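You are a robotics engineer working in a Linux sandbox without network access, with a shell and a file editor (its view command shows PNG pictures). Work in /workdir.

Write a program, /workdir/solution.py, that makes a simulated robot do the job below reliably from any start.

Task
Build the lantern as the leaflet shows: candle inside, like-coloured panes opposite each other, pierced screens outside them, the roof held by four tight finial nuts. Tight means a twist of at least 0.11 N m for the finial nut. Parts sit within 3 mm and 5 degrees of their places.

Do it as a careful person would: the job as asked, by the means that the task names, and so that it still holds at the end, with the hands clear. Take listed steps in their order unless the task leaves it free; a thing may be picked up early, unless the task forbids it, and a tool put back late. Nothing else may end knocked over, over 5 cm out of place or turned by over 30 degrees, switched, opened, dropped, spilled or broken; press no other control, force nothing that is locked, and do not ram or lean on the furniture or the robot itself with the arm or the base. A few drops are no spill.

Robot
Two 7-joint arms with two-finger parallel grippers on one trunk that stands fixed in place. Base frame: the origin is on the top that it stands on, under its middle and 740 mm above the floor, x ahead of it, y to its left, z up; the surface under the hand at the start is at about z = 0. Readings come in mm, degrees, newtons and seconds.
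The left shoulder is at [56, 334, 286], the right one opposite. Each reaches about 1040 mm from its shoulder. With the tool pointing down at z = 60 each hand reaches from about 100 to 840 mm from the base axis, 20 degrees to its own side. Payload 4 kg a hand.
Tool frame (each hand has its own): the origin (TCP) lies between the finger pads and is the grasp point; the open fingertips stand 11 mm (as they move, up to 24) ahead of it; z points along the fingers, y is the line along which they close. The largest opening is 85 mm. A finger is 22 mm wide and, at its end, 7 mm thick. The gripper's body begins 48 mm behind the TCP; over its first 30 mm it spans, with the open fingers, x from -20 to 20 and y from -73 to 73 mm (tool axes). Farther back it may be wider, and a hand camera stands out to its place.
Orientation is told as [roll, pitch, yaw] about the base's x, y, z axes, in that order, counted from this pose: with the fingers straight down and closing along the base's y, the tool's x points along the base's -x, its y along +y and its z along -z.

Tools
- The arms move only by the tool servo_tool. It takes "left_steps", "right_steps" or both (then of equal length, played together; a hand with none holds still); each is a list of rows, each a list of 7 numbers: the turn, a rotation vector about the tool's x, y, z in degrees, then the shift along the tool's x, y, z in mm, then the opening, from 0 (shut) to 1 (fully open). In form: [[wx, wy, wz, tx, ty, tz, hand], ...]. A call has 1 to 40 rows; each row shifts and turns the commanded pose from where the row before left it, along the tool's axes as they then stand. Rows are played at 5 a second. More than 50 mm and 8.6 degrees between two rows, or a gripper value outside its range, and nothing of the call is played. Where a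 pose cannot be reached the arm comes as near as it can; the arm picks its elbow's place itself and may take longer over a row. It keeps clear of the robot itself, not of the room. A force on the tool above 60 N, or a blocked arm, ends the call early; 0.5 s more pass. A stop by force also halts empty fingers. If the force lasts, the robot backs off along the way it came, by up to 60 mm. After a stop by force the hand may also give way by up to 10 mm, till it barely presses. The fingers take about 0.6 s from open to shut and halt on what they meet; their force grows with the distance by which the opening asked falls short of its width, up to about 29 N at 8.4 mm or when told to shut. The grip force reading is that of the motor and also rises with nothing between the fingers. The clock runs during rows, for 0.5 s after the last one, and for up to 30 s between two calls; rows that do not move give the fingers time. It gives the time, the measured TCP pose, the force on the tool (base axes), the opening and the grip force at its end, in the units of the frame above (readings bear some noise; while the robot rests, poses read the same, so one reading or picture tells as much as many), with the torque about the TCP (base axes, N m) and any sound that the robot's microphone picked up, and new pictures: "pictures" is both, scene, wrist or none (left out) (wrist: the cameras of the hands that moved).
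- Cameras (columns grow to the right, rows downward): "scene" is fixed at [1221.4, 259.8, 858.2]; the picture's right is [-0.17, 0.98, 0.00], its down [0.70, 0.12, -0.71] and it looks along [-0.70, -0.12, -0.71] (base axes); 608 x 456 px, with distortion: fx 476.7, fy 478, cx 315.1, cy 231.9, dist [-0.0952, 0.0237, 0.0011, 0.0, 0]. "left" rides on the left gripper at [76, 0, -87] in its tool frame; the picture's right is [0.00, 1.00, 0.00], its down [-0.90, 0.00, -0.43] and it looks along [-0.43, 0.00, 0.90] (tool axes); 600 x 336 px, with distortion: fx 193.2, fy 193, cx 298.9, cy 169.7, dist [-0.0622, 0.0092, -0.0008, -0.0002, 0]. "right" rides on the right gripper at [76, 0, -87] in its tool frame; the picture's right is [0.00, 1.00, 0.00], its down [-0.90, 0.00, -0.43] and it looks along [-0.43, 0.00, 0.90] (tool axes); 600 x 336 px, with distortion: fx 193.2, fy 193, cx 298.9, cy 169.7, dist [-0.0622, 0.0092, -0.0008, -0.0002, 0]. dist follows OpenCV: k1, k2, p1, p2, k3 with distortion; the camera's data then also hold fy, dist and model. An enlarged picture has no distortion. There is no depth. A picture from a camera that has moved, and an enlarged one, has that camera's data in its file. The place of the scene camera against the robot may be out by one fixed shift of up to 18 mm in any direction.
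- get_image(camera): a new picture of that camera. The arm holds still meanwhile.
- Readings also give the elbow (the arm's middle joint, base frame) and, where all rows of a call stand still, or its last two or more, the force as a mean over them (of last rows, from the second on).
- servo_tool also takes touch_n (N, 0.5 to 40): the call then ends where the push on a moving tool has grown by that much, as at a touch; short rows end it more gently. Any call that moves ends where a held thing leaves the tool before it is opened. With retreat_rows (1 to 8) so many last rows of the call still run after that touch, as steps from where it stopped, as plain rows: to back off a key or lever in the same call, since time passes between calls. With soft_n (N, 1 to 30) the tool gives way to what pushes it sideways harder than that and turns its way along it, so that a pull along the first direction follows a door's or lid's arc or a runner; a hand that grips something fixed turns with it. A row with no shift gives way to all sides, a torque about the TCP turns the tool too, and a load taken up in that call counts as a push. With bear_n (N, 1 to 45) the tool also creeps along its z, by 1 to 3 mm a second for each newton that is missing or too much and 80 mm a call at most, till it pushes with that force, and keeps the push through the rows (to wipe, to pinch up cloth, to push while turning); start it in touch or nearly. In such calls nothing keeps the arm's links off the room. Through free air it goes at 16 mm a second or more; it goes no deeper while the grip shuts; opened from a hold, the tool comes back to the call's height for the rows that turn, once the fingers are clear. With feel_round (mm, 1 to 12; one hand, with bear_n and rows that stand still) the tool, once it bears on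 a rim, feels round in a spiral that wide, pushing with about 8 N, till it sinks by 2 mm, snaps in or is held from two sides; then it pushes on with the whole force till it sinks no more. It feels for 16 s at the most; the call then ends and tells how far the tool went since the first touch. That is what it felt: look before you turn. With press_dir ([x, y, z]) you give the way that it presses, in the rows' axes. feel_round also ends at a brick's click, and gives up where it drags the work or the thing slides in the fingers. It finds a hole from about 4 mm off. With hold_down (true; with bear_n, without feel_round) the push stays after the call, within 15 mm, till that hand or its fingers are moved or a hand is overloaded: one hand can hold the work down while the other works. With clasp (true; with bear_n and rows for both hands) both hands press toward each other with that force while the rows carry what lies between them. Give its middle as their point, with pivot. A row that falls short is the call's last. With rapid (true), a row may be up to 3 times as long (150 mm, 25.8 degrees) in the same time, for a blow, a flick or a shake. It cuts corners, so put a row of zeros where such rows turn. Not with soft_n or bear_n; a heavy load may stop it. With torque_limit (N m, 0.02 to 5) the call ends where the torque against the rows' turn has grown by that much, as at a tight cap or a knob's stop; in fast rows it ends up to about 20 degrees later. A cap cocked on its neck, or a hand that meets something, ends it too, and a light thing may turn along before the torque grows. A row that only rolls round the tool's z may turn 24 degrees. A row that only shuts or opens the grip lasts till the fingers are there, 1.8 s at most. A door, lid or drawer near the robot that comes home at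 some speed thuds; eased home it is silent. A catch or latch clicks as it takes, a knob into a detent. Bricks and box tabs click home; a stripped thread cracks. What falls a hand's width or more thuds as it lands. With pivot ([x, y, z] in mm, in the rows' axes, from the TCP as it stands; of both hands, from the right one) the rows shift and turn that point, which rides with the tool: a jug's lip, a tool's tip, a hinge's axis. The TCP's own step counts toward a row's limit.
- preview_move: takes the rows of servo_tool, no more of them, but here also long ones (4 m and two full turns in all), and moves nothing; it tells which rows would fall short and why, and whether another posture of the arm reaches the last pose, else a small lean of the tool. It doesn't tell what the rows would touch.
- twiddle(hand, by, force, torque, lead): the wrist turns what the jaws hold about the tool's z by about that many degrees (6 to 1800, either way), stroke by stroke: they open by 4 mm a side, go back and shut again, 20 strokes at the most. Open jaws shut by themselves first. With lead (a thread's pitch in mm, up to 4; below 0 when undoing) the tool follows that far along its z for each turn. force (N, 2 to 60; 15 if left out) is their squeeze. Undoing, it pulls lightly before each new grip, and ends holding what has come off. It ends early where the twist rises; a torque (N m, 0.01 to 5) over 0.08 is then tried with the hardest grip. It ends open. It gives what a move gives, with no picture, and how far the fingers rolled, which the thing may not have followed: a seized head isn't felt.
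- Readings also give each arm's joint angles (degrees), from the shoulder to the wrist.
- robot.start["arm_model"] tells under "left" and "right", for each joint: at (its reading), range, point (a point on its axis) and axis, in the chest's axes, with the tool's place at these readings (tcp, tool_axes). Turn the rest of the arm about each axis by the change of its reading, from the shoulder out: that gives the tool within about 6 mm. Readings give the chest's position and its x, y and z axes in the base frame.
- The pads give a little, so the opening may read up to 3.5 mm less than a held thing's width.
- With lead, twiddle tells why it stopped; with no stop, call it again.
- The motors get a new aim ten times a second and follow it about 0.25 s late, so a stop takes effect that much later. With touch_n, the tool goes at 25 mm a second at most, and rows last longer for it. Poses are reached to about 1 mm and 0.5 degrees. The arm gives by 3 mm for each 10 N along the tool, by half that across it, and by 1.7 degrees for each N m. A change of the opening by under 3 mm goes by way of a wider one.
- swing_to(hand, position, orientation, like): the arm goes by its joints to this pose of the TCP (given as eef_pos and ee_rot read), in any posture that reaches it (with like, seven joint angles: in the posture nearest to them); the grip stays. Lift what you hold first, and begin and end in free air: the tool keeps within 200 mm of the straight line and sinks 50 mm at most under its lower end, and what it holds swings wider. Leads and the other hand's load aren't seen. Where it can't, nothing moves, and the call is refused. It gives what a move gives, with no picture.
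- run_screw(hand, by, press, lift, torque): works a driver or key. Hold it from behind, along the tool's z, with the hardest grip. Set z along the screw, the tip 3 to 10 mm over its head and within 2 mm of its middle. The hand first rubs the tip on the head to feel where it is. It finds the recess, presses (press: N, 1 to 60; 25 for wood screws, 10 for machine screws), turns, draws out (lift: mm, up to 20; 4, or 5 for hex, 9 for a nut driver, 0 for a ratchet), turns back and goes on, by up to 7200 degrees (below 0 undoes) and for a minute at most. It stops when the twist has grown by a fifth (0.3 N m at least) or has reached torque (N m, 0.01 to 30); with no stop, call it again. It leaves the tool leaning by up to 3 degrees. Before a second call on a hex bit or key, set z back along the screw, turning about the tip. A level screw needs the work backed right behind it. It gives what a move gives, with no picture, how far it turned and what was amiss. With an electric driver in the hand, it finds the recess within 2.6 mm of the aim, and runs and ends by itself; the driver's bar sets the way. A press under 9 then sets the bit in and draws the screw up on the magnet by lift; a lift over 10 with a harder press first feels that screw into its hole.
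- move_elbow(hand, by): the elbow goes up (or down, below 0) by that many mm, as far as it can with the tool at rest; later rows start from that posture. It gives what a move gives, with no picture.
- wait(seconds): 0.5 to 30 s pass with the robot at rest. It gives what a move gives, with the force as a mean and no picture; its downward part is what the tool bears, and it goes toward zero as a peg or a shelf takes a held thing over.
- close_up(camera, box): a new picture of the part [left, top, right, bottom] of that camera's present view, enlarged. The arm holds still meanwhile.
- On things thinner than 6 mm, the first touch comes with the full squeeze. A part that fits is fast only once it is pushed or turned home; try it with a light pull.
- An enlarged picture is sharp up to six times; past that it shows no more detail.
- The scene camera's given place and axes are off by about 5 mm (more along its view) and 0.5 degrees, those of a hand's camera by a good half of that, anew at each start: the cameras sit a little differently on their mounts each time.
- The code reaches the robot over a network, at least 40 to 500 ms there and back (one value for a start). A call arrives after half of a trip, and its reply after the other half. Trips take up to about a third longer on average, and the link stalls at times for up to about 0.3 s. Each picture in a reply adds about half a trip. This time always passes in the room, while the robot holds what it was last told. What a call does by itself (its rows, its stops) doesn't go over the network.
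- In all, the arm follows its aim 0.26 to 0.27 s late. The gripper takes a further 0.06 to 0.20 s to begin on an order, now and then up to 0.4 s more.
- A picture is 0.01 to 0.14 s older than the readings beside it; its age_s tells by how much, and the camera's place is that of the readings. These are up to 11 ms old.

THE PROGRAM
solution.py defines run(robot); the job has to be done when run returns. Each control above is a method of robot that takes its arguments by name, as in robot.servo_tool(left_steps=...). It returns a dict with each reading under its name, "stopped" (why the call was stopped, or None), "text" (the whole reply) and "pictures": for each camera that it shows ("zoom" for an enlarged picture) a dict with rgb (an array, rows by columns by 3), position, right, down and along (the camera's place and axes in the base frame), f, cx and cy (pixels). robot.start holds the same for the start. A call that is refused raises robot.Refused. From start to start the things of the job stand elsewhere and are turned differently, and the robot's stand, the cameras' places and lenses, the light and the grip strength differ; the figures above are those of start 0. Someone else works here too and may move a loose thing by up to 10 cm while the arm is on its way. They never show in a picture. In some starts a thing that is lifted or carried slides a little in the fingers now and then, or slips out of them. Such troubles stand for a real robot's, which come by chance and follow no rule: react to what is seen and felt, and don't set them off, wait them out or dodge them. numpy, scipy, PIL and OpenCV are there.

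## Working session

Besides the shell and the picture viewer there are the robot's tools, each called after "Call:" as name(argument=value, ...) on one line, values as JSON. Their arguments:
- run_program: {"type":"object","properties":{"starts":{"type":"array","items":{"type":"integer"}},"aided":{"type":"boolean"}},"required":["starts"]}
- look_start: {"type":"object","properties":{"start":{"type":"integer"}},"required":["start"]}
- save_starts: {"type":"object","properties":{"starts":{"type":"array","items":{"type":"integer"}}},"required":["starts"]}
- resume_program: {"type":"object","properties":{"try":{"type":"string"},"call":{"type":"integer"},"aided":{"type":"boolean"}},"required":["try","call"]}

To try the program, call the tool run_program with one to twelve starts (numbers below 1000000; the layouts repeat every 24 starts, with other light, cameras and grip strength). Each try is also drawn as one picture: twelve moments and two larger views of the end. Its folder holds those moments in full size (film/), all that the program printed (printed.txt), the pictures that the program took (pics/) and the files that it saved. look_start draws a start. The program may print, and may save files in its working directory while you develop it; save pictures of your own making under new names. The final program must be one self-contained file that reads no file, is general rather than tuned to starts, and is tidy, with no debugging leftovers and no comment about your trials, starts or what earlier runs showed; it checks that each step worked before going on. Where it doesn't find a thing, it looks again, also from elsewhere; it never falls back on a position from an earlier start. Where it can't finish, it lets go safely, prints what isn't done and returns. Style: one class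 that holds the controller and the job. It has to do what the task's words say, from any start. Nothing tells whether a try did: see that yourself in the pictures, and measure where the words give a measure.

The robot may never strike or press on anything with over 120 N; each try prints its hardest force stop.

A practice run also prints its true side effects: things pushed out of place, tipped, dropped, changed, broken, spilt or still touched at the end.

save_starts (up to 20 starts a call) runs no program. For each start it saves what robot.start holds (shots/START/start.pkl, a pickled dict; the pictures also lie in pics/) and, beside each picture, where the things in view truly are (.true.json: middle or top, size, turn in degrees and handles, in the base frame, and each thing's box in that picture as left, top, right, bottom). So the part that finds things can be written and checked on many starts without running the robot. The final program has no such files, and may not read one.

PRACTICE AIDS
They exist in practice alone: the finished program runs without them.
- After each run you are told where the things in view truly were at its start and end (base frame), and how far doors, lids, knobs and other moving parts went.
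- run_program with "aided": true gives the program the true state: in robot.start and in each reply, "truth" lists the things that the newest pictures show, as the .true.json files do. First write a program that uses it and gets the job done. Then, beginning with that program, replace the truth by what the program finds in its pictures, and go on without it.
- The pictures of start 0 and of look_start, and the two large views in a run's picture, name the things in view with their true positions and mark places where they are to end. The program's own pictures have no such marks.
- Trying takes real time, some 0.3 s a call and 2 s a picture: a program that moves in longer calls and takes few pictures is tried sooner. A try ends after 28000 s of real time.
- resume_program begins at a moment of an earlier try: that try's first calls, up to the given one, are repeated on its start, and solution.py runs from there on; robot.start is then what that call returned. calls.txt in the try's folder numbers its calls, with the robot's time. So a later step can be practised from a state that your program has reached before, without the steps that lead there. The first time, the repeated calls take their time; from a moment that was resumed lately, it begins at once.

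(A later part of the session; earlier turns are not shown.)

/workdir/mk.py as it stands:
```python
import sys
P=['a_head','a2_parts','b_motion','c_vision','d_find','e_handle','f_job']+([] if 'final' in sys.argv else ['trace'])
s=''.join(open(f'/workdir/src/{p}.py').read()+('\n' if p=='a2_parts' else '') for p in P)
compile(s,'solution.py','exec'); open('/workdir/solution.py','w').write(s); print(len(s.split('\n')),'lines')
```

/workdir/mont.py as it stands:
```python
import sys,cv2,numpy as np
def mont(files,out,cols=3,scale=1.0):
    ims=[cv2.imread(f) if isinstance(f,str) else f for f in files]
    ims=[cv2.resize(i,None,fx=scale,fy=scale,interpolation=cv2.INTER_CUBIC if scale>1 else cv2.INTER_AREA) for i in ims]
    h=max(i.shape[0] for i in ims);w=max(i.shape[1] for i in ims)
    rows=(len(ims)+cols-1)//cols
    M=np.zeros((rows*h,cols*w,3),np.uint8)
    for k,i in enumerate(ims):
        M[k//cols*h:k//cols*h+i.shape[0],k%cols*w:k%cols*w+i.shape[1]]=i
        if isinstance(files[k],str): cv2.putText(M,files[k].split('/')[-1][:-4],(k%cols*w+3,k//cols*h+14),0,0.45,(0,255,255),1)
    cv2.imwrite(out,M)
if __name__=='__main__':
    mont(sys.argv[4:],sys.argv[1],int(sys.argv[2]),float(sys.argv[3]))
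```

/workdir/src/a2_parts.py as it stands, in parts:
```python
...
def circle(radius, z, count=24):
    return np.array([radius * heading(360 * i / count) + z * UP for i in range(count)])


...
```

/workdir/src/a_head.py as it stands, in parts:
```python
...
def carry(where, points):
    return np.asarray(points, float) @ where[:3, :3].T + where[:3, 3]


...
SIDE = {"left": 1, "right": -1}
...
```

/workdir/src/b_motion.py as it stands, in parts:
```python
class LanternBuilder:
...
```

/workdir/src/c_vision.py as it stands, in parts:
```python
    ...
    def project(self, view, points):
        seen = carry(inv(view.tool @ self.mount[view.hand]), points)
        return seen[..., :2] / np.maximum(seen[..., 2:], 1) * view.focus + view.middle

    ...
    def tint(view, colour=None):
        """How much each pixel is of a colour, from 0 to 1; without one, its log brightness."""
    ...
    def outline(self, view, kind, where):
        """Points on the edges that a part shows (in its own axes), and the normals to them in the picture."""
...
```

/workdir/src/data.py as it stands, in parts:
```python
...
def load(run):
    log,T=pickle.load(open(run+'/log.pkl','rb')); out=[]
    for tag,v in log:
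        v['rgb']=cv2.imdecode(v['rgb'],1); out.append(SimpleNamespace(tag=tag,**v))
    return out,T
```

```bash
cd /workdir && grep -v "^   #" runs/018_start0/out.txt | cut -c1-170 | head -150
```

```text
STEP survey [] # 0 cpu 1
STEP sweep ['left'] # 2 cpu 2
     match #22 frame 0.59 [372.1 148.    0. ] y73.3 t0.0
     match #24 frame 0.61 [372.1 148.    0. ] y73.3 t0.0
     match #26 frame 0.60 [372.1 148.    0. ] y73.3 t0.0
     match #28 frame 0.63 [372.1 148.    0. ] y73.3 t0.0
  inspect left frame True [372.1 148.    0. ] y73.3 t0.0
      frame truth-est [-0.1 -0.   0. ] yaw -0.3 tilt 0 0.0
     match #32 frame 0.61 [372.1 148.3   0. ] y73.1 t0.0
     match #34 frame 0.63 [372.1 148.3   0. ] y73.1 t0.0
     match #36 frame 0.58 [372.1 148.3   0. ] y73.1 t0.0
     match #38 frame 0.65 [372.1 148.3   0. ] y73.1 t0.0
  inspect right frame True [372.1 148.3   0. ] y73.1 t0.0
      frame truth-est [-0.1 -0.3  0. ] yaw -0.1 tilt 0 0.0
     match #40 rack 0.48 [ 285.8 -140.1    8. ] y137.2 t0.0
     match #42 rack 0.60 [ 285.8 -140.1    8. ] y137.2 t0.0
     match #44 rack 0.52 [ 285.8 -140.1    8. ] y137.2 t0.0
  inspect right rack True [ 285.8 -140.1    8. ] y137.2 t0.0
STEP set_candle [] # 45 cpu 13
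     match #47 candle 0.82 [725.2 307.9   8.7] y0.0 t0.0
     match #49 candle 0.60 [725.2 307.9   8.7] y0.0 t0.0
  inspect left candle True [725.2 307.9   8.7] y0.0 t0.0
      candle truth-est [ 0.8  0.1 -0.7] yaw 7.0 tilt 0 0.0
  choose candle ('take tw-49 lean0 hold', '[-0.  0. 68.] y180.0 t180.0', 'put [372.1 148.3  18. ] y73.1 t0.0 tw-45 lean0') 1.2s
     match #51 candle 0.72 [725.7 308.3   8.7] y120.0 t0.0
  confirm candle True [0.3 0.2 0.2]
      candle truth-est [ 0.5 -0.  -0.9] yaw 7.0 tilt 0 0.0
     HELD candle truth-est [-0.2 -0.4  0.4] yaw 6.9 tilt 0 0.1
     match #57 frame 0.61 [372. 148.   0.] y73.4 t0.0
  confirm frame True [-0.2 -0.3  0. ]
      frame truth-est [0. 0. 0.] yaw -0.4 tilt 0 0.0
  lower 1.1
     match #64 candle 0.54 [371.6 147.5  19.1] y163.6 t0.1
  confirm candle True [ 0.5 -0.2  0. ]
      candle truth-est [ 0.3  0.4 -1.1] yaw 7.4 tilt 0 0.1
STEP set_sheet ['orange pane', 0] # 65 cpu 17
     match #67 orange pane 0.53 [255.2 -76.8   8. ] y137.7 t0.0
  inspect right orange pane True [255.2 -76.8   8. ] y137.7 t0.0
      orange pane truth-est [-0.2 -0.2  0. ] yaw 0.3 tilt 0 0.0
  choose orange pane ('take tw56 lean0 hold', '[  0.   0. 114.] y180.0 t180.0', False) 0.0s
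     match #69 orange pane 0.77 [255.2 -77.3   8. ] y-42.2 t0.0
  confirm orange pane True [ 0.2 -0.4  0. ]
      orange pane truth-est [-0.3  0.2  0. ] yaw 0.3 tilt 0 0.0
     HELD orange pane truth-est [ 0.  -0.3  0.1] yaw -0.4 tilt 0 0.1
     match #75 frame 0.62 [372.3 148.3   0. ] y73.0 t0.0
  confirm frame True [0.3 0.3 0. ]
      frame truth-est [-0.3 -0.3  0. ] yaw -0.0 tilt 0 0.0
  lower 0.1
     match #83 orange pane 0.91 [323.2 162.5  18. ] y-106.8 t0.0
  confirm orange pane True [-0.5 -0.5  0. ]
      orange pane truth-est [0.8 0.5 0. ] yaw -0.2 tilt 0 0.0
STEP set_sheet ['orange pane', 180] # 83 cpu 18
     match #85 orange pane 0.53 [ 185.8 -154.     8. ] y137.8 t0.0
  inspect right orange pane True [ 185.8 -154.     8. ] y137.8 t0.0
      orange pane truth-est [-0.8  0.   0. ] yaw 0.2 tilt 0 0.0
  choose orange pane ('take tw49 lean0 hold', '[  0.   0. 114.] y180.0 t180.0', False) 0.0s
     match #87 orange pane 0.91 [ 185.6 -154.3    8. ] y-41.7 t0.0
  confirm orange pane True [-0.1 -0.1  0. ]
      orange pane truth-est [-0.7  0.1  0. ] yaw 0.2 tilt 0 0.0
     HELD orange pane truth-est [ 0.6 -0.5  0.1] yaw -0.1 tilt 0 0.1
     match #93 frame 0.55 [372.3 148.4   0. ] y73.0 t0.0
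  confirm frame True [0.  0.1 0. ]
      frame truth-est [-0.3 -0.4  0. ] yaw 0.0 tilt 0 0.0
  lower -0.1
     match #101 orange pane 0.91 [421.3 133.1  18. ] y-107.0 t0.0
  confirm orange pane True [ 0.4 -0.4  0. ]
      orange pane truth-est [-0.3 -0.1  0. ] yaw -0.0 tilt 0 0.0
STEP set_sheet ['purple pane', 90] # 101 cpu 20
     match #103 purple pane 0.74 [290.3 -38.3   8. ] y137.7 t0.0
  inspect right purple pane True [290.3 -38.3   8. ] y137.7 t0.0
      purple pane truth-est [-0.3  0.3  0. ] yaw 0.3 tilt 0 0.0
  choose purple pane ('take tw60 lean0 hold', '[  0.   0. 114.] y180.0 t180.0', False) 0.0s
     match #105 purple pane 0.91 [290.2 -38.5   8. ] y-42.3 t0.0
  confirm purple pane True [-0.  -0.1  0. ]
      purple pane truth-est [-0.3  0.4  0. ] yaw 0.2 tilt 0 0.0
     HELD purple pane truth-est [0.3 0.3 1.5] yaw 0.2 tilt 0 0.1
     match #111 frame 0.62 [372.2 148.4   0. ] y73.1 t0.0
  confirm frame True [-0.1 -0.   0. ]
      frame truth-est [-0.2 -0.4  0. ] yaw -0.1 tilt 0 0.0
  lower 0.1
     match #119 purple pane 0.60 [356.6 100.7  18. ] y163.1 t0.0
  confirm purple pane True [-0.9  0.9  0. ]
      purple pane truth-est [ 1.4 -0.7  0. ] yaw -0.1 tilt 0 0.0
STEP set_sheet ['purple pane', 270] # 119 cpu 21
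     match #121 purple pane 0.56 [ 220.5 -115.2    8. ] y137.8 t0.0
  inspect right purple pane True [ 220.5 -115.2    8. ] y137.8 t0.0
      purple pane truth-est [-0.5  0.2  0. ] yaw 0.2 tilt 0 0.0
  choose purple pane ('take tw52 lean0 hold', '[  0.   0. 114.] y180.0 t180.0', False) 0.0s
     match #123 purple pane 0.77 [ 220.6 -115.7    8. ] y-42.5 t0.0
  confirm purple pane True [ 0.2 -0.3  0. ]
      purple pane truth-est [-0.7  0.5  0. ] yaw 0.3 tilt 0 0.0
     HELD purple pane truth-est [ 0.7 -0.1  0.5] yaw -0.1 tilt 0 0.4
     match #129 frame 0.53 [372.  148.5   0. ] y73.0 t0.0
  confirm frame True [-0.2  0.1  0. ]
      frame truth-est [-0.  -0.5  0. ] yaw 0.0 tilt 0 0.0
  lower -0.0
     match #137 purple pane 0.67 [386.5 197.6  18. ] y163.2 t0.0
  confirm purple pane True [-0.4  0.5  0. ]
      purple pane truth-est [ 0.5 -0.6  0. ] yaw -0.2 tilt 0 0.0
STEP set_sheet ['screen', 0] # 137 cpu 22
     match #139 screen 0.47 [ 385.1 -127.1    8. ] y137.8 t0.0
  inspect right screen True [ 385.1 -127.1    8. ] y137.8 t0.0
      screen truth-est [0.9 1.1 0. ] yaw 0.2 tilt 1 0.0
  choose screen ('take tw81 lean0 hold', '[  0.   0. 126.] y180.0 t180.0', False) 0.0s
     match #141 screen 0.84 [ 385.  -127.2    8. ] y-42.2 t0.0
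  confirm screen True [-0. -0.  0.]
      screen truth-est [0.9 1.1 0. ] yaw 0.2 tilt 1 0.0
     HELD screen truth-est [-0.1  0.3  0.6] yaw 0.0 tilt 0 0.1
     match #147 frame 0.59 [372.5 147.9   0. ] y73.0 t0.0
  confirm frame True [ 0.4 -0.5  0. ]
      frame truth-est [-0.5  0.1  0. ] yaw -0.0 tilt 0 0.0
     match #157 screen 0.65 [316.  164.9  18. ] y-106.3 t0.0
  confirm screen True [-1.1  0.1  0. ]
      screen truth-est [1.  0.1 0. ] yaw -0.7 tilt 0 0.0
STEP set_sheet ['screen', 90] # 157 cpu 24
     match #159 screen 0.53 [ 350.6 -165.8    8. ] y137.7 t0.0
  inspect right screen True [ 350.6 -165.8    8. ] y137.7 t0.0
      screen truth-est [0.4 1.8 0. ] yaw 0.3 tilt 1 0.0
  choose screen ('take tw81 lean0 hold', '[  0.   0. 126.] y180.0 t180.0', False) 0.0s
     match #161 screen 0.72 [ 350.4 -165.7    8. ] y-42.2 t0.0
  confirm screen True [-0.1  0.   0. ]
      screen truth-est [0.5 1.8 0. ] yaw 0.2 tilt 1 0.0
     HELD screen truth-est [ 0.7 -0.1  0.6] yaw -0.3 tilt 0 0.1
     match #167 frame 0.59 [372.4 148.5   0. ] y73.0 t0.0
  confirm frame True [-0.1  0.6  0. ]
      frame truth-est [-0.4 -0.5  0. ] yaw 0.0 tilt 0 0.0
     match #177 screen 0.63 [355.6  93.3  18. ] y163.2 t0.0
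  confirm screen True [0.1 0.2 0. ]
      screen truth-est [ 0.4 -0.3  0. ] yaw -0.2 tilt 0 0.0
STEP set_sheet ['screen', 180] # 177 cpu 25
     match #179 screen 0.54 [ 315.5 -204.1    8. ] y137.7 t0.0
  inspect right screen True [ 315.5 -204.1    8. ] y137.7 t0.0
      screen truth-est [0.5 1.1 0. ] yaw 0.3 tilt 1 0.0
  choose screen ('take tw82 lean0 hold', '[  0.   0. 126.] y180.0 t180.0', False) 0.0s
     match #181 screen 0.79 [ 315.2 -204.6    8. ] y-42.3 t0.0
  confirm screen True [-0.3 -0.4  0. ]
      screen truth-est [0.8 1.5 0. ] yaw 0.3 tilt 1 0.0
     HELD screen truth-est [ 0.1 -0.5  0.3] yaw -0.2 tilt 0 0.1
     match #187 frame 0.57 [372.1 148.4   0. ] y73.1 t0.0
  confirm frame True [-0.2 -0.1  0. ]
      frame truth-est [-0.1 -0.4  0. ] yaw -0.1 tilt 0 0.0
     match #197 screen 0.54 [426.4 130.7  18. ] y-107.0 t0.0
  confirm screen True [-1.2 -0.9  0. ]
      screen truth-est [0.6 0.3 0. ] yaw -0.0 tilt 0 0.0
STEP set_sheet ['screen', 270] # 197 cpu 26
     match #199 screen 0.70 [ 280.7 -243.1    8. ] y137.7 t0.0
  inspect right screen True [ 280.7 -243.1    8. ] y137.7 t0.0
      screen truth-est [0.3 1.1 0. ] yaw 0.3 tilt 1 0.0
  choose screen ('take tw85 lean0 hold', '[  0.   0. 126.] y180.0 t180.0', False) 0.0s
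     match #201 screen 0.84 [ 280.2 -243.     8. ] y-42.2 t0.0
```

```bash
cd /workdir && awk '/STEP set_nut/{p=1} p' runs/018_start0/out.txt | cut -c1-330 | grep -v "match" | sed 's/J \[[^]]*\]//' | head -215 | tail -n +1 | awk 'NR>20' | grep -v "servo l.*\] *$"
```

```text
   #258 552s servo l [335.2, 216.4, 186.0] [-0.1, 0.1, 133.6] o 21.6 F [0.3, -0.4, 1.4]  stopped in row 12 (left hand): the force on the tool changed by as much as was asked; the commanded pose now lies on the row's line, as far along as the tool got
  lower 0.4
   #259 616s twidd l [336.0, 215.7, 183.7] [0.2, -0.4, -87.0] o 31.9 F [0.8, 0.0, 0.4]  fingers rolled: 940.0 | strokes: 6
   #260 687s twidd l [335.8, 217.0, 181.9] [-0.3, -0.4, -87.0] o 31.9 F [0.8, -0.2, 0.5]  fingers rolled: 900.0 | strokes: 6
   #261 725s twidd l [335.5, 217.1, 181.1] [-0.4, 0.1, -8.2] o 31.9 F [0.0, -0.2, 0.6]  fingers rolled: 321.0 | strokes: 4 | stopped: the twist at the wrist rose to the torque asked for
STEP set_nut [] # 263 cpu 33
  inspect left nut True [602.    1.6   0.3] y0.0 t0.0
      nut truth-est [ 1.   0.4 -0.3] yaw -4.0 tilt 0 0.0
  choose nut ('take tw-46 lean0 hold', '[-0.  0. 27.] y180.0 t180.0', False) 0.1s
  confirm nut False [0. 0. 0.]
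      nut truth-est [-79.   31.4  -0.3] yaw -4.0 tilt 0 0.0
nut 2: the nut has been moved
STEP set_nut [] # 269 cpu 35
  inspect left nut False [602.    1.6   0.3] y90.0 t0.0
      nut truth-est [-79.   31.4  -0.3] yaw -4.0 tilt 0 0.0
STEP sweep ['left'] # 273 cpu 36
  inspect left nut True [522.7  32.6   1.3] y0.0 t0.0
      nut truth-est [ 0.3  0.4 -1.3] yaw -4.0 tilt 0 0.0
  choose nut ('take tw-53 lean0 hold', '[-0.  0. 27.] y180.0 t180.0', False) 0.1s
  confirm nut True [0.  0.1 0.4]
      nut truth-est [ 0.3  0.3 -1.8] yaw -4.0 tilt 0 0.0
     HELD nut truth-est [ 0.1 -0.3  1.6] yaw -3.5 tilt 0 0.2
  confirm lantern True [-1.   1.1  0. ]
     HELD nut truth-est [ 0.1 -0.3  1.6] yaw -3.5 tilt 0 0.2
  confirm stud False [0. 0. 0.]
   #296 788s servo l [408.9, 81.1, 188.4] [0.2, 0.0, 118.2] o 21.0 F [-0.5, -0.2, -0.4]  stopped in row 9 (left hand): the force on the tool changed by as much as was asked; the commanded pose now lies on the row's line, as far along as the tool got
  lower 7.3
     HELD nut truth-est [ 0.  -0.1  1.7] yaw -2.8 tilt 0 0.0
  confirm lantern True [-0.2 -0.1  0. ]
     HELD nut truth-est [ 0.  -0.1  1.7] yaw -2.8 tilt 0 0.0
  confirm stud True [-1.3  2.   0. ]
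   #302 798s servo l [407.5, 82.4, 182.0] [0.0, 0.2, 118.5] o 21.0 F [0.0, -3.1, 0.3]  stopped in row 12 (left hand): the force on the tool changed by as much as was asked; the commanded pose now lies on the row's line, as far along as the tool got
  lower 0.9
   #303 859s twidd l [407.5, 81.9, 180.0] [0.0, -0.7, -71.6] o 32.0 F [0.1, -0.2, -0.3]  fingers rolled: 910.0 | strokes: 6
   #304 930s twidd l [408.5, 81.0, 178.3] [-0.5, -0.4, -72.0] o 32.0 F [0.0, 1.0, 0.1]  fingers rolled: 900.0 | strokes: 6
   #305 977s twidd l [408.4, 81.0, 177.2] [0.0, 0.7, 101.5] o 32.0 F [-0.2, -0.6, -0.2]  fingers rolled: 361.0 | strokes: 5 | stopped: the twist at the wrist rose to the torque asked for
STEP set_nut [] # 307 cpu 40
  inspect left nut True [754.9 162.6   8.2] y0.0 t0.0
      nut truth-est [ 0.1  0.4 -0.2] yaw -5.0 tilt 0 0.0
  choose nut None 0.0s
STEP restage [] # 311 cpu 42
  choose nut ('take tw6 lean4 hold', '[ 1.  0. 27.] y180.0 t176.0', 'put [571.3 275.4   8.4] y120.0 t0.0 tw-35 lean4') 5.0s
  confirm nut True [0.  0.2 0.1]
      nut truth-est [ 0.   0.2 -0.3] yaw -5.0 tilt 0 0.0
   #320 1016s servo l [571.3, 277.3, 34.9] [0.0, 4.0, 120.2] o 21.4 F [-0.2, -0.2, -0.2]  stopped in row 14 (left hand): the force on the tool changed by as much as was asked; the commanded pose now lies on the row's line, as far along as the tool got
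  lower -0.0
  inspect left nut False [572.  276.1   8.4] y120.1 t0.0
      nut truth-est [ 0.  -0.1 -0.4] yaw -4.1 tilt 0 0.0
STEP sweep ['left'] # 326 cpu 49
  inspect left nut True [571.3 275.5   7.3] y0.0 t0.0
      nut truth-est [0.7 0.5 0.7] yaw -4.0 tilt 0 0.0
  choose nut ('take tw-32 lean0 hold', '[-0.  0. 27.] y180.0 t180.0', False) 0.1s
  confirm nut True [0.1 0.3 1.3]
      nut truth-est [ 0.6  0.2 -0.6] yaw -4.0 tilt 0 0.0
     HELD nut truth-est [0.5 0.2 0.7] yaw -4.2 tilt 0 0.2
  confirm lantern True [ 0.9 -0.5  0. ]
     HELD nut truth-est [0.5 0.2 0.7] yaw -4.2 tilt 0 0.2
  confirm stud True [0.2 0.7 0. ]
   #349 1062s servo l [305.7, 112.3, 188.2] [-0.1, 0.1, 148.5] o 21.4 F [-0.3, 0.6, 0.3]  stopped in row 10 (left hand): the force on the tool changed by as much as was asked; the commanded pose now lies on the row's line, as far along as the tool got
  lower 6.1
     HELD nut truth-est [ 0.3 -0.4  0.5] yaw -4.5 tilt 0 0.2
  confirm lantern True [0.  0.2 0. ]
     HELD nut truth-est [ 0.3 -0.4  0.5] yaw -4.5 tilt 0 0.2
  confirm stud True [-1.5  1.6  0. ]
   #355 1072s servo l [303.3, 112.9, 182.1] [0.1, -0.1, 148.4] o 21.4 F [-0.3, -0.1, 0.5]  stopped in row 13 (left hand): the force on the tool changed by as much as was asked; the commanded pose now lies on the row's line, as far along as the tool got
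  lower 0.0
   #356 1135s twidd l [303.9, 112.9, 180.6] [0.7, -0.2, -102.1] o 32.3 F [-0.1, 0.1, -0.2]  fingers rolled: 970.0 | strokes: 6
   #357 1206s twidd l [304.0, 112.5, 179.3] [0.0, -1.0, -102.4] o 32.3 F [0.6, 0.7, -0.7]  fingers rolled: 900.0 | strokes: 6
   #358 1244s twidd l [304.1, 112.5, 179.2] [-0.8, -0.1, 6.2] o 32.1 F [-0.1, 0.0, 0.1]  fingers rolled: 295.0 | strokes: 4 | stopped: the twist at the wrist rose to the torque asked for
nut 3: the nut did not come tight
STEP set_nut [] # 360 cpu 53
  inspect left nut True [783.7 101.9  -0.1] y0.0 t0.0
      nut truth-est [1.3 0.1 0.1] yaw 7.0 tilt 0 0.0
  choose nut None 0.0s
STEP restage [] # 364 cpu 54
  choose nut ('take tw-7 lean12 hold', '[ 3.5  0.  28.6] y180.0 t168.0', 'put [522.7  32.7   1.8] y100.0 t0.0 tw-38 lean12') 6.2s
  confirm nut True [ 0.1  0.2 -0.6]
      nut truth-est [ 1.2 -0.1  0.7] yaw 7.0 tilt 0 0.0
   #373 1287s servo l [521.9, 36.5, 27.9] [0.1, 12.2, 100.1] o 21.4 F [1.1, 0.2, 1.6]  stopped in row 14 (left hand): the force on the tool changed by as much as was asked; the commanded pose now lies on the row's line, as far along as the tool got
  lower -2.5
  inspect left nut True [522.1  31.6   0.6] y0.0 t0.0
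      nut truth-est [ 0.9  0.4 -0.6] yaw 1.0 tilt 0 0.0
  choose nut ('take tw-53 lean0 hold', '[-0.  0. 27.] y180.0 t180.0', False) 0.1s
  confirm nut True [0.1 0.1 0.6]
      nut truth-est [ 0.8  0.3 -1.2] yaw 1.0 tilt 0 0.0
     HELD nut truth-est [-0.2  0.5  1.7] yaw 1.3 tilt 0 0.1
  confirm lantern True [-0.9 -0.2  0. ]
     HELD nut truth-est [-0.2  0.5  1.7] yaw 1.3 tilt 0 0.1
  confirm stud True [2.  0.9 0. ]
   #391 1321s servo l [306.1, 108.0, 195.6] [-0.1, 0.6, 88.2] o 21.1 F [-0.1, -0.7, -0.5]  stopped in row 9 (left hand): the force on the tool changed by as much as was asked; the commanded pose now lies on the row's line, as far along as the tool got
  lower 13.8
     HELD nut truth-est [  1.5   0.2 -11.3] yaw 1.5 tilt 16 0.3
  confirm lantern True [-0.3 -0.   0. ]
     HELD nut truth-est [  1.5   0.2 -11.3] yaw 1.5 tilt 16 0.3
  confirm stud True [2.4 1.1 0. ]
   #397 1329s servo l [306.5, 108.8, 195.1] [0.0, 0.4, 88.5] o 21.1 F [0.3, 0.1, 0.9]  stopped in row 5 (left hand): the force on the tool changed by as much as was asked; the commanded pose now lies on the row's line, as far along as the tool got
  lower 13.3
     HELD nut truth-est [  0.8   0.3 -11.3] yaw 1.9 tilt 16 0.4
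  confirm lantern True [ 0.1 -0.1  0. ]
     HELD nut truth-est [  0.8   0.3 -11.3] yaw 1.9 tilt 16 0.4
  confirm stud True [2.6 1.6 0. ]
   #403 1337s servo l [306.3, 110.8, 195.7] [0.0, 0.5, 88.1] o 21.1 F [0.0, 0.5, 1.9]  stopped in row 4 (left hand): the force on the tool changed by as much as was asked; the commanded pose now lies on the row's line, as far along as the tool got
  lower 13.9
nut 3: the nut does not go onto its stud
  lower -3.1
STEP set_nut [] # 409 cpu 65
```

```bash
cd /workdir && cat > show.py <<'E'
import sys,pickle,cv2,numpy as np,glob
sys.path.insert(0,'/workdir')
from types import SimpleNamespace
from mont import mont
exec(''.join(open(f'/workdir/src/{p}.py').read()+'\n' for p in ['a_head','a2_parts','b_motion','c_vision','d_find','e_handle','f_job']))
np.set_printoptions(suppress=True,precision=2,linewidth=200)
def views(run):
    out=[]
    for d in pickle.load(open(glob.glob(f'/workdir/runs/{run}*/log.pkl')[0],'rb')):
        v=SimpleNamespace(**d); v.jpg=v.rgb; v.rgb=None; v.load=v.load and SimpleNamespace(**v.load); v.fits=d.get('fits',[]); out.append(v)
    return out
def ready(v):
    if v.rgb is None: v.rgb=cv2.imdecode(v.jpg,1)[:,:,::-1].copy()
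    b=LanternBuilder.__new__(LanternBuilder); b.mount={h:v.mount for h in SIDE}; return b
def draw(v,fits=None,text=''):
    b=ready(v); im=v.rgb[:,:,::-1].copy()
    for k,w,m in (v.fits if fits is None else fits):
        p,n=b.outline(v,k,w)
        for u in b.project(v,carry(w,p)): cv2.circle(im,(int(u[0]*16),int(u[1]*16)),14,(0,255,0),-1,cv2.LINE_AA,4)
        text+=f' {k} {m:.2f}'
    cv2.putText(im,f'{v.n} {text}',(4,16),0,.55,(0,255,255),1); return im
if __name__=='__main__':
    V=views(sys.argv[1]); sel=sys.argv[4:]
    W=[v for v in V if str(v.n) in sel or any(k in sel for k,_,_ in v.fits)]
    mont([draw(v) for v in W[:24]],'/workdir/pics/m.png',int(sys.argv[2]),float(sys.argv[3]))
E
grep "match" runs/018_start0/out.txt | awk '$2>"#215"' | grep -v "#[3-9][0-9] " | cut -c6-40 | tr '\n' ';'; python3 show.py 018_start0 3 .85 stud 324 326 293 255
```

```text
match #22 frame 0.59 [372.1 148.   ;match #24 frame 0.61 [372.1 148.   ;match #26 frame 0.60 [372.1 148.   ;match #28 frame 0.63 [372.1 148.   ;match #217 screen 0.58 [388.5 204.9;match #221 roof 0.73 [571.4 275.3  ;match #223 roof 0.84 [571.4 275.3  ;match #225 roof 0.84 [571.1 275.5  ;match #231 frame 0.57 [371.7 147.9 ;match #232 roof 0.80 [328.6 160.1 1;match #237 frame 0.62 [372.  148.1 ;match #238 roof 0.84 [330.  162.7 1;match #244 nut 0.55 [557.4 141.    ;match #246 nut 0.62 [557.4 141.    ;match #248 nut 0.82 [557.6 140.7   ;match #255 lantern 0.91 [372.3 147.;match #256 stud 0.49 [335.1 216.3 1;match #265 nut 0.61 [602.    1.6   ;match #267 nut 0.57 [602.    1.6   ;match #269 nut 0.00 [598.   -2.4   ;match #271 nut 0.00 [581.  -19.4   ;match #273 nut 0.00 [581.  -19.4   ;match #283 nut 0.68 [522.7  32.6   ;match #285 nut 0.62 [522.7  32.6   ;match #287 nut 0.86 [522.8  32.9   ;match #293 lantern 0.55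 [371.3 148.;match #294 stud 0.26 [406.8  83.4 1;match #299 lantern 0.47 [371.1 148.;match #300 stud 0.39 [406.9  83.3 1;match #309 nut 0.80 [754.9 162.6   ;match #311 nut 0.71 [754.9 162.6   ;match #313 nut 0.77 [754.9 162.9   ;match #324 nut 0.71 [570.9 275.6   ;match #326 nut 0.30 [570.9 275.6   ;match #336 nut 0.71 [571.3 275.5   ;match #338 nut 0.68 [571.3 275.5   ;match #340 nut 0.66 [570.9 276.7   ;match #346 lantern 0.63 [372.  147.;match #347 stud 0.47 [305.1 111.7 1;match #352 lantern 0.64 [372.  147.;match #353 stud 0.69 [303.5 112.8 1;match #362 nut 0.88 [783.7 101.9  -;match #364 nut 0.39 [783.7 101.9  -;match #366 nut 0.84 [784.  102.   -;match #377 nut 0.50 [522.1  31.6   ;match #379 nut 0.54 [522.1  31.6   ;match #381 nut 0.88 [522.3  32.    ;match #387 lantern 0.79 [371.1 147.;match #388 stud 0.57 [305.9 112.3 1;match #394 lantern 0.74 [370.8 147.;match #395 stud 0.57 [306.1 112.4 1;match #400 lantern 0.74 [370.9 147.;match #401 stud 0.54 [306.3 112.9 1;match #411 nut 0.77 [522.9  34.4   ;match #413 nut 0.55 [522.9  34.4   ;match #415 nut 0.88 [523.6  35.1   ;match #421 lantern 0.81 [371.  147.;match #422 stud 0.53 [306.1 111.8 1;match #427 lantern 0.82 [371.1 147.;match #428 stud 0.54 [306.3 112.9 1;match #433 lantern 0.80 [371.2 147.;match #434 stud 0.54 [306.5 112.7 1;
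```

View /workdir/pics/m.png

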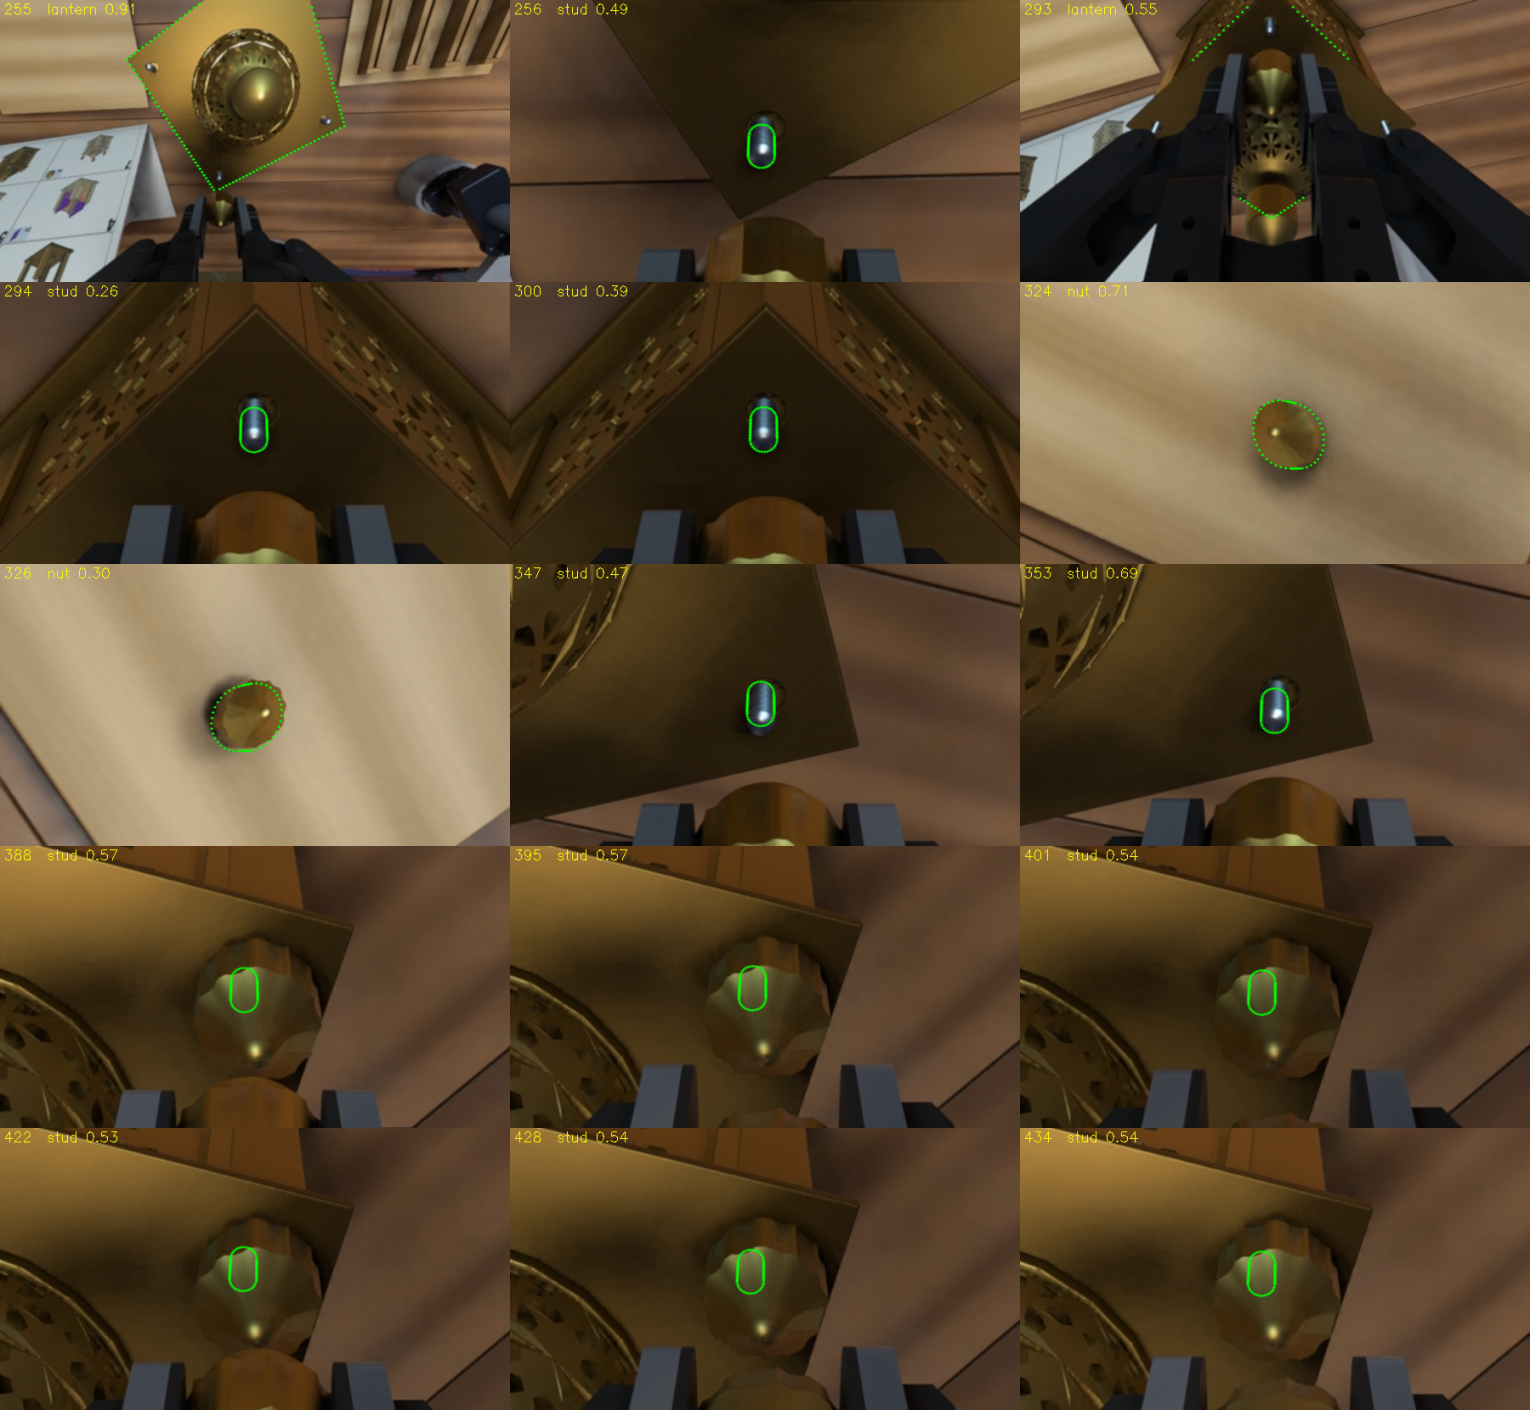

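```bash
cd /workdir && cat > /tmp/m1.py <<'E'
exec(open('/workdir/show.py').read().split("if __name__")[0])
V={v.n:v for v in views('018_start0')}; ims=[]
g=lambda a:np.dstack([(np.clip(a,0,1)*255).astype(np.uint8)]*3)
for n in (256,294,347,326,364,377,340,244):
    v=V[n]; b=ready(v); rgb=cv2.GaussianBlur(v.rgb.astype(np.float32),(0,0),.8); R,G,B=np.log(rgb+4).transpose(2,0,1); w,y=R-G,G-B
    c=(slice(90,250),slice(220,380))
    ims+=[v.rgb[:,:,::-1][c].copy(),g(b.tint(v,'brass'))[c],g((y-.6*w)/1.0)[c],g(y/1.2)[c],g(w/.8)[c],g(.5+(.5-(R-B))/.4)[c]]
mont(ims,'/workdir/pics/m.png',6,1.4)
E
python3 /tmp/m1.py
```

```text
(no output)
```

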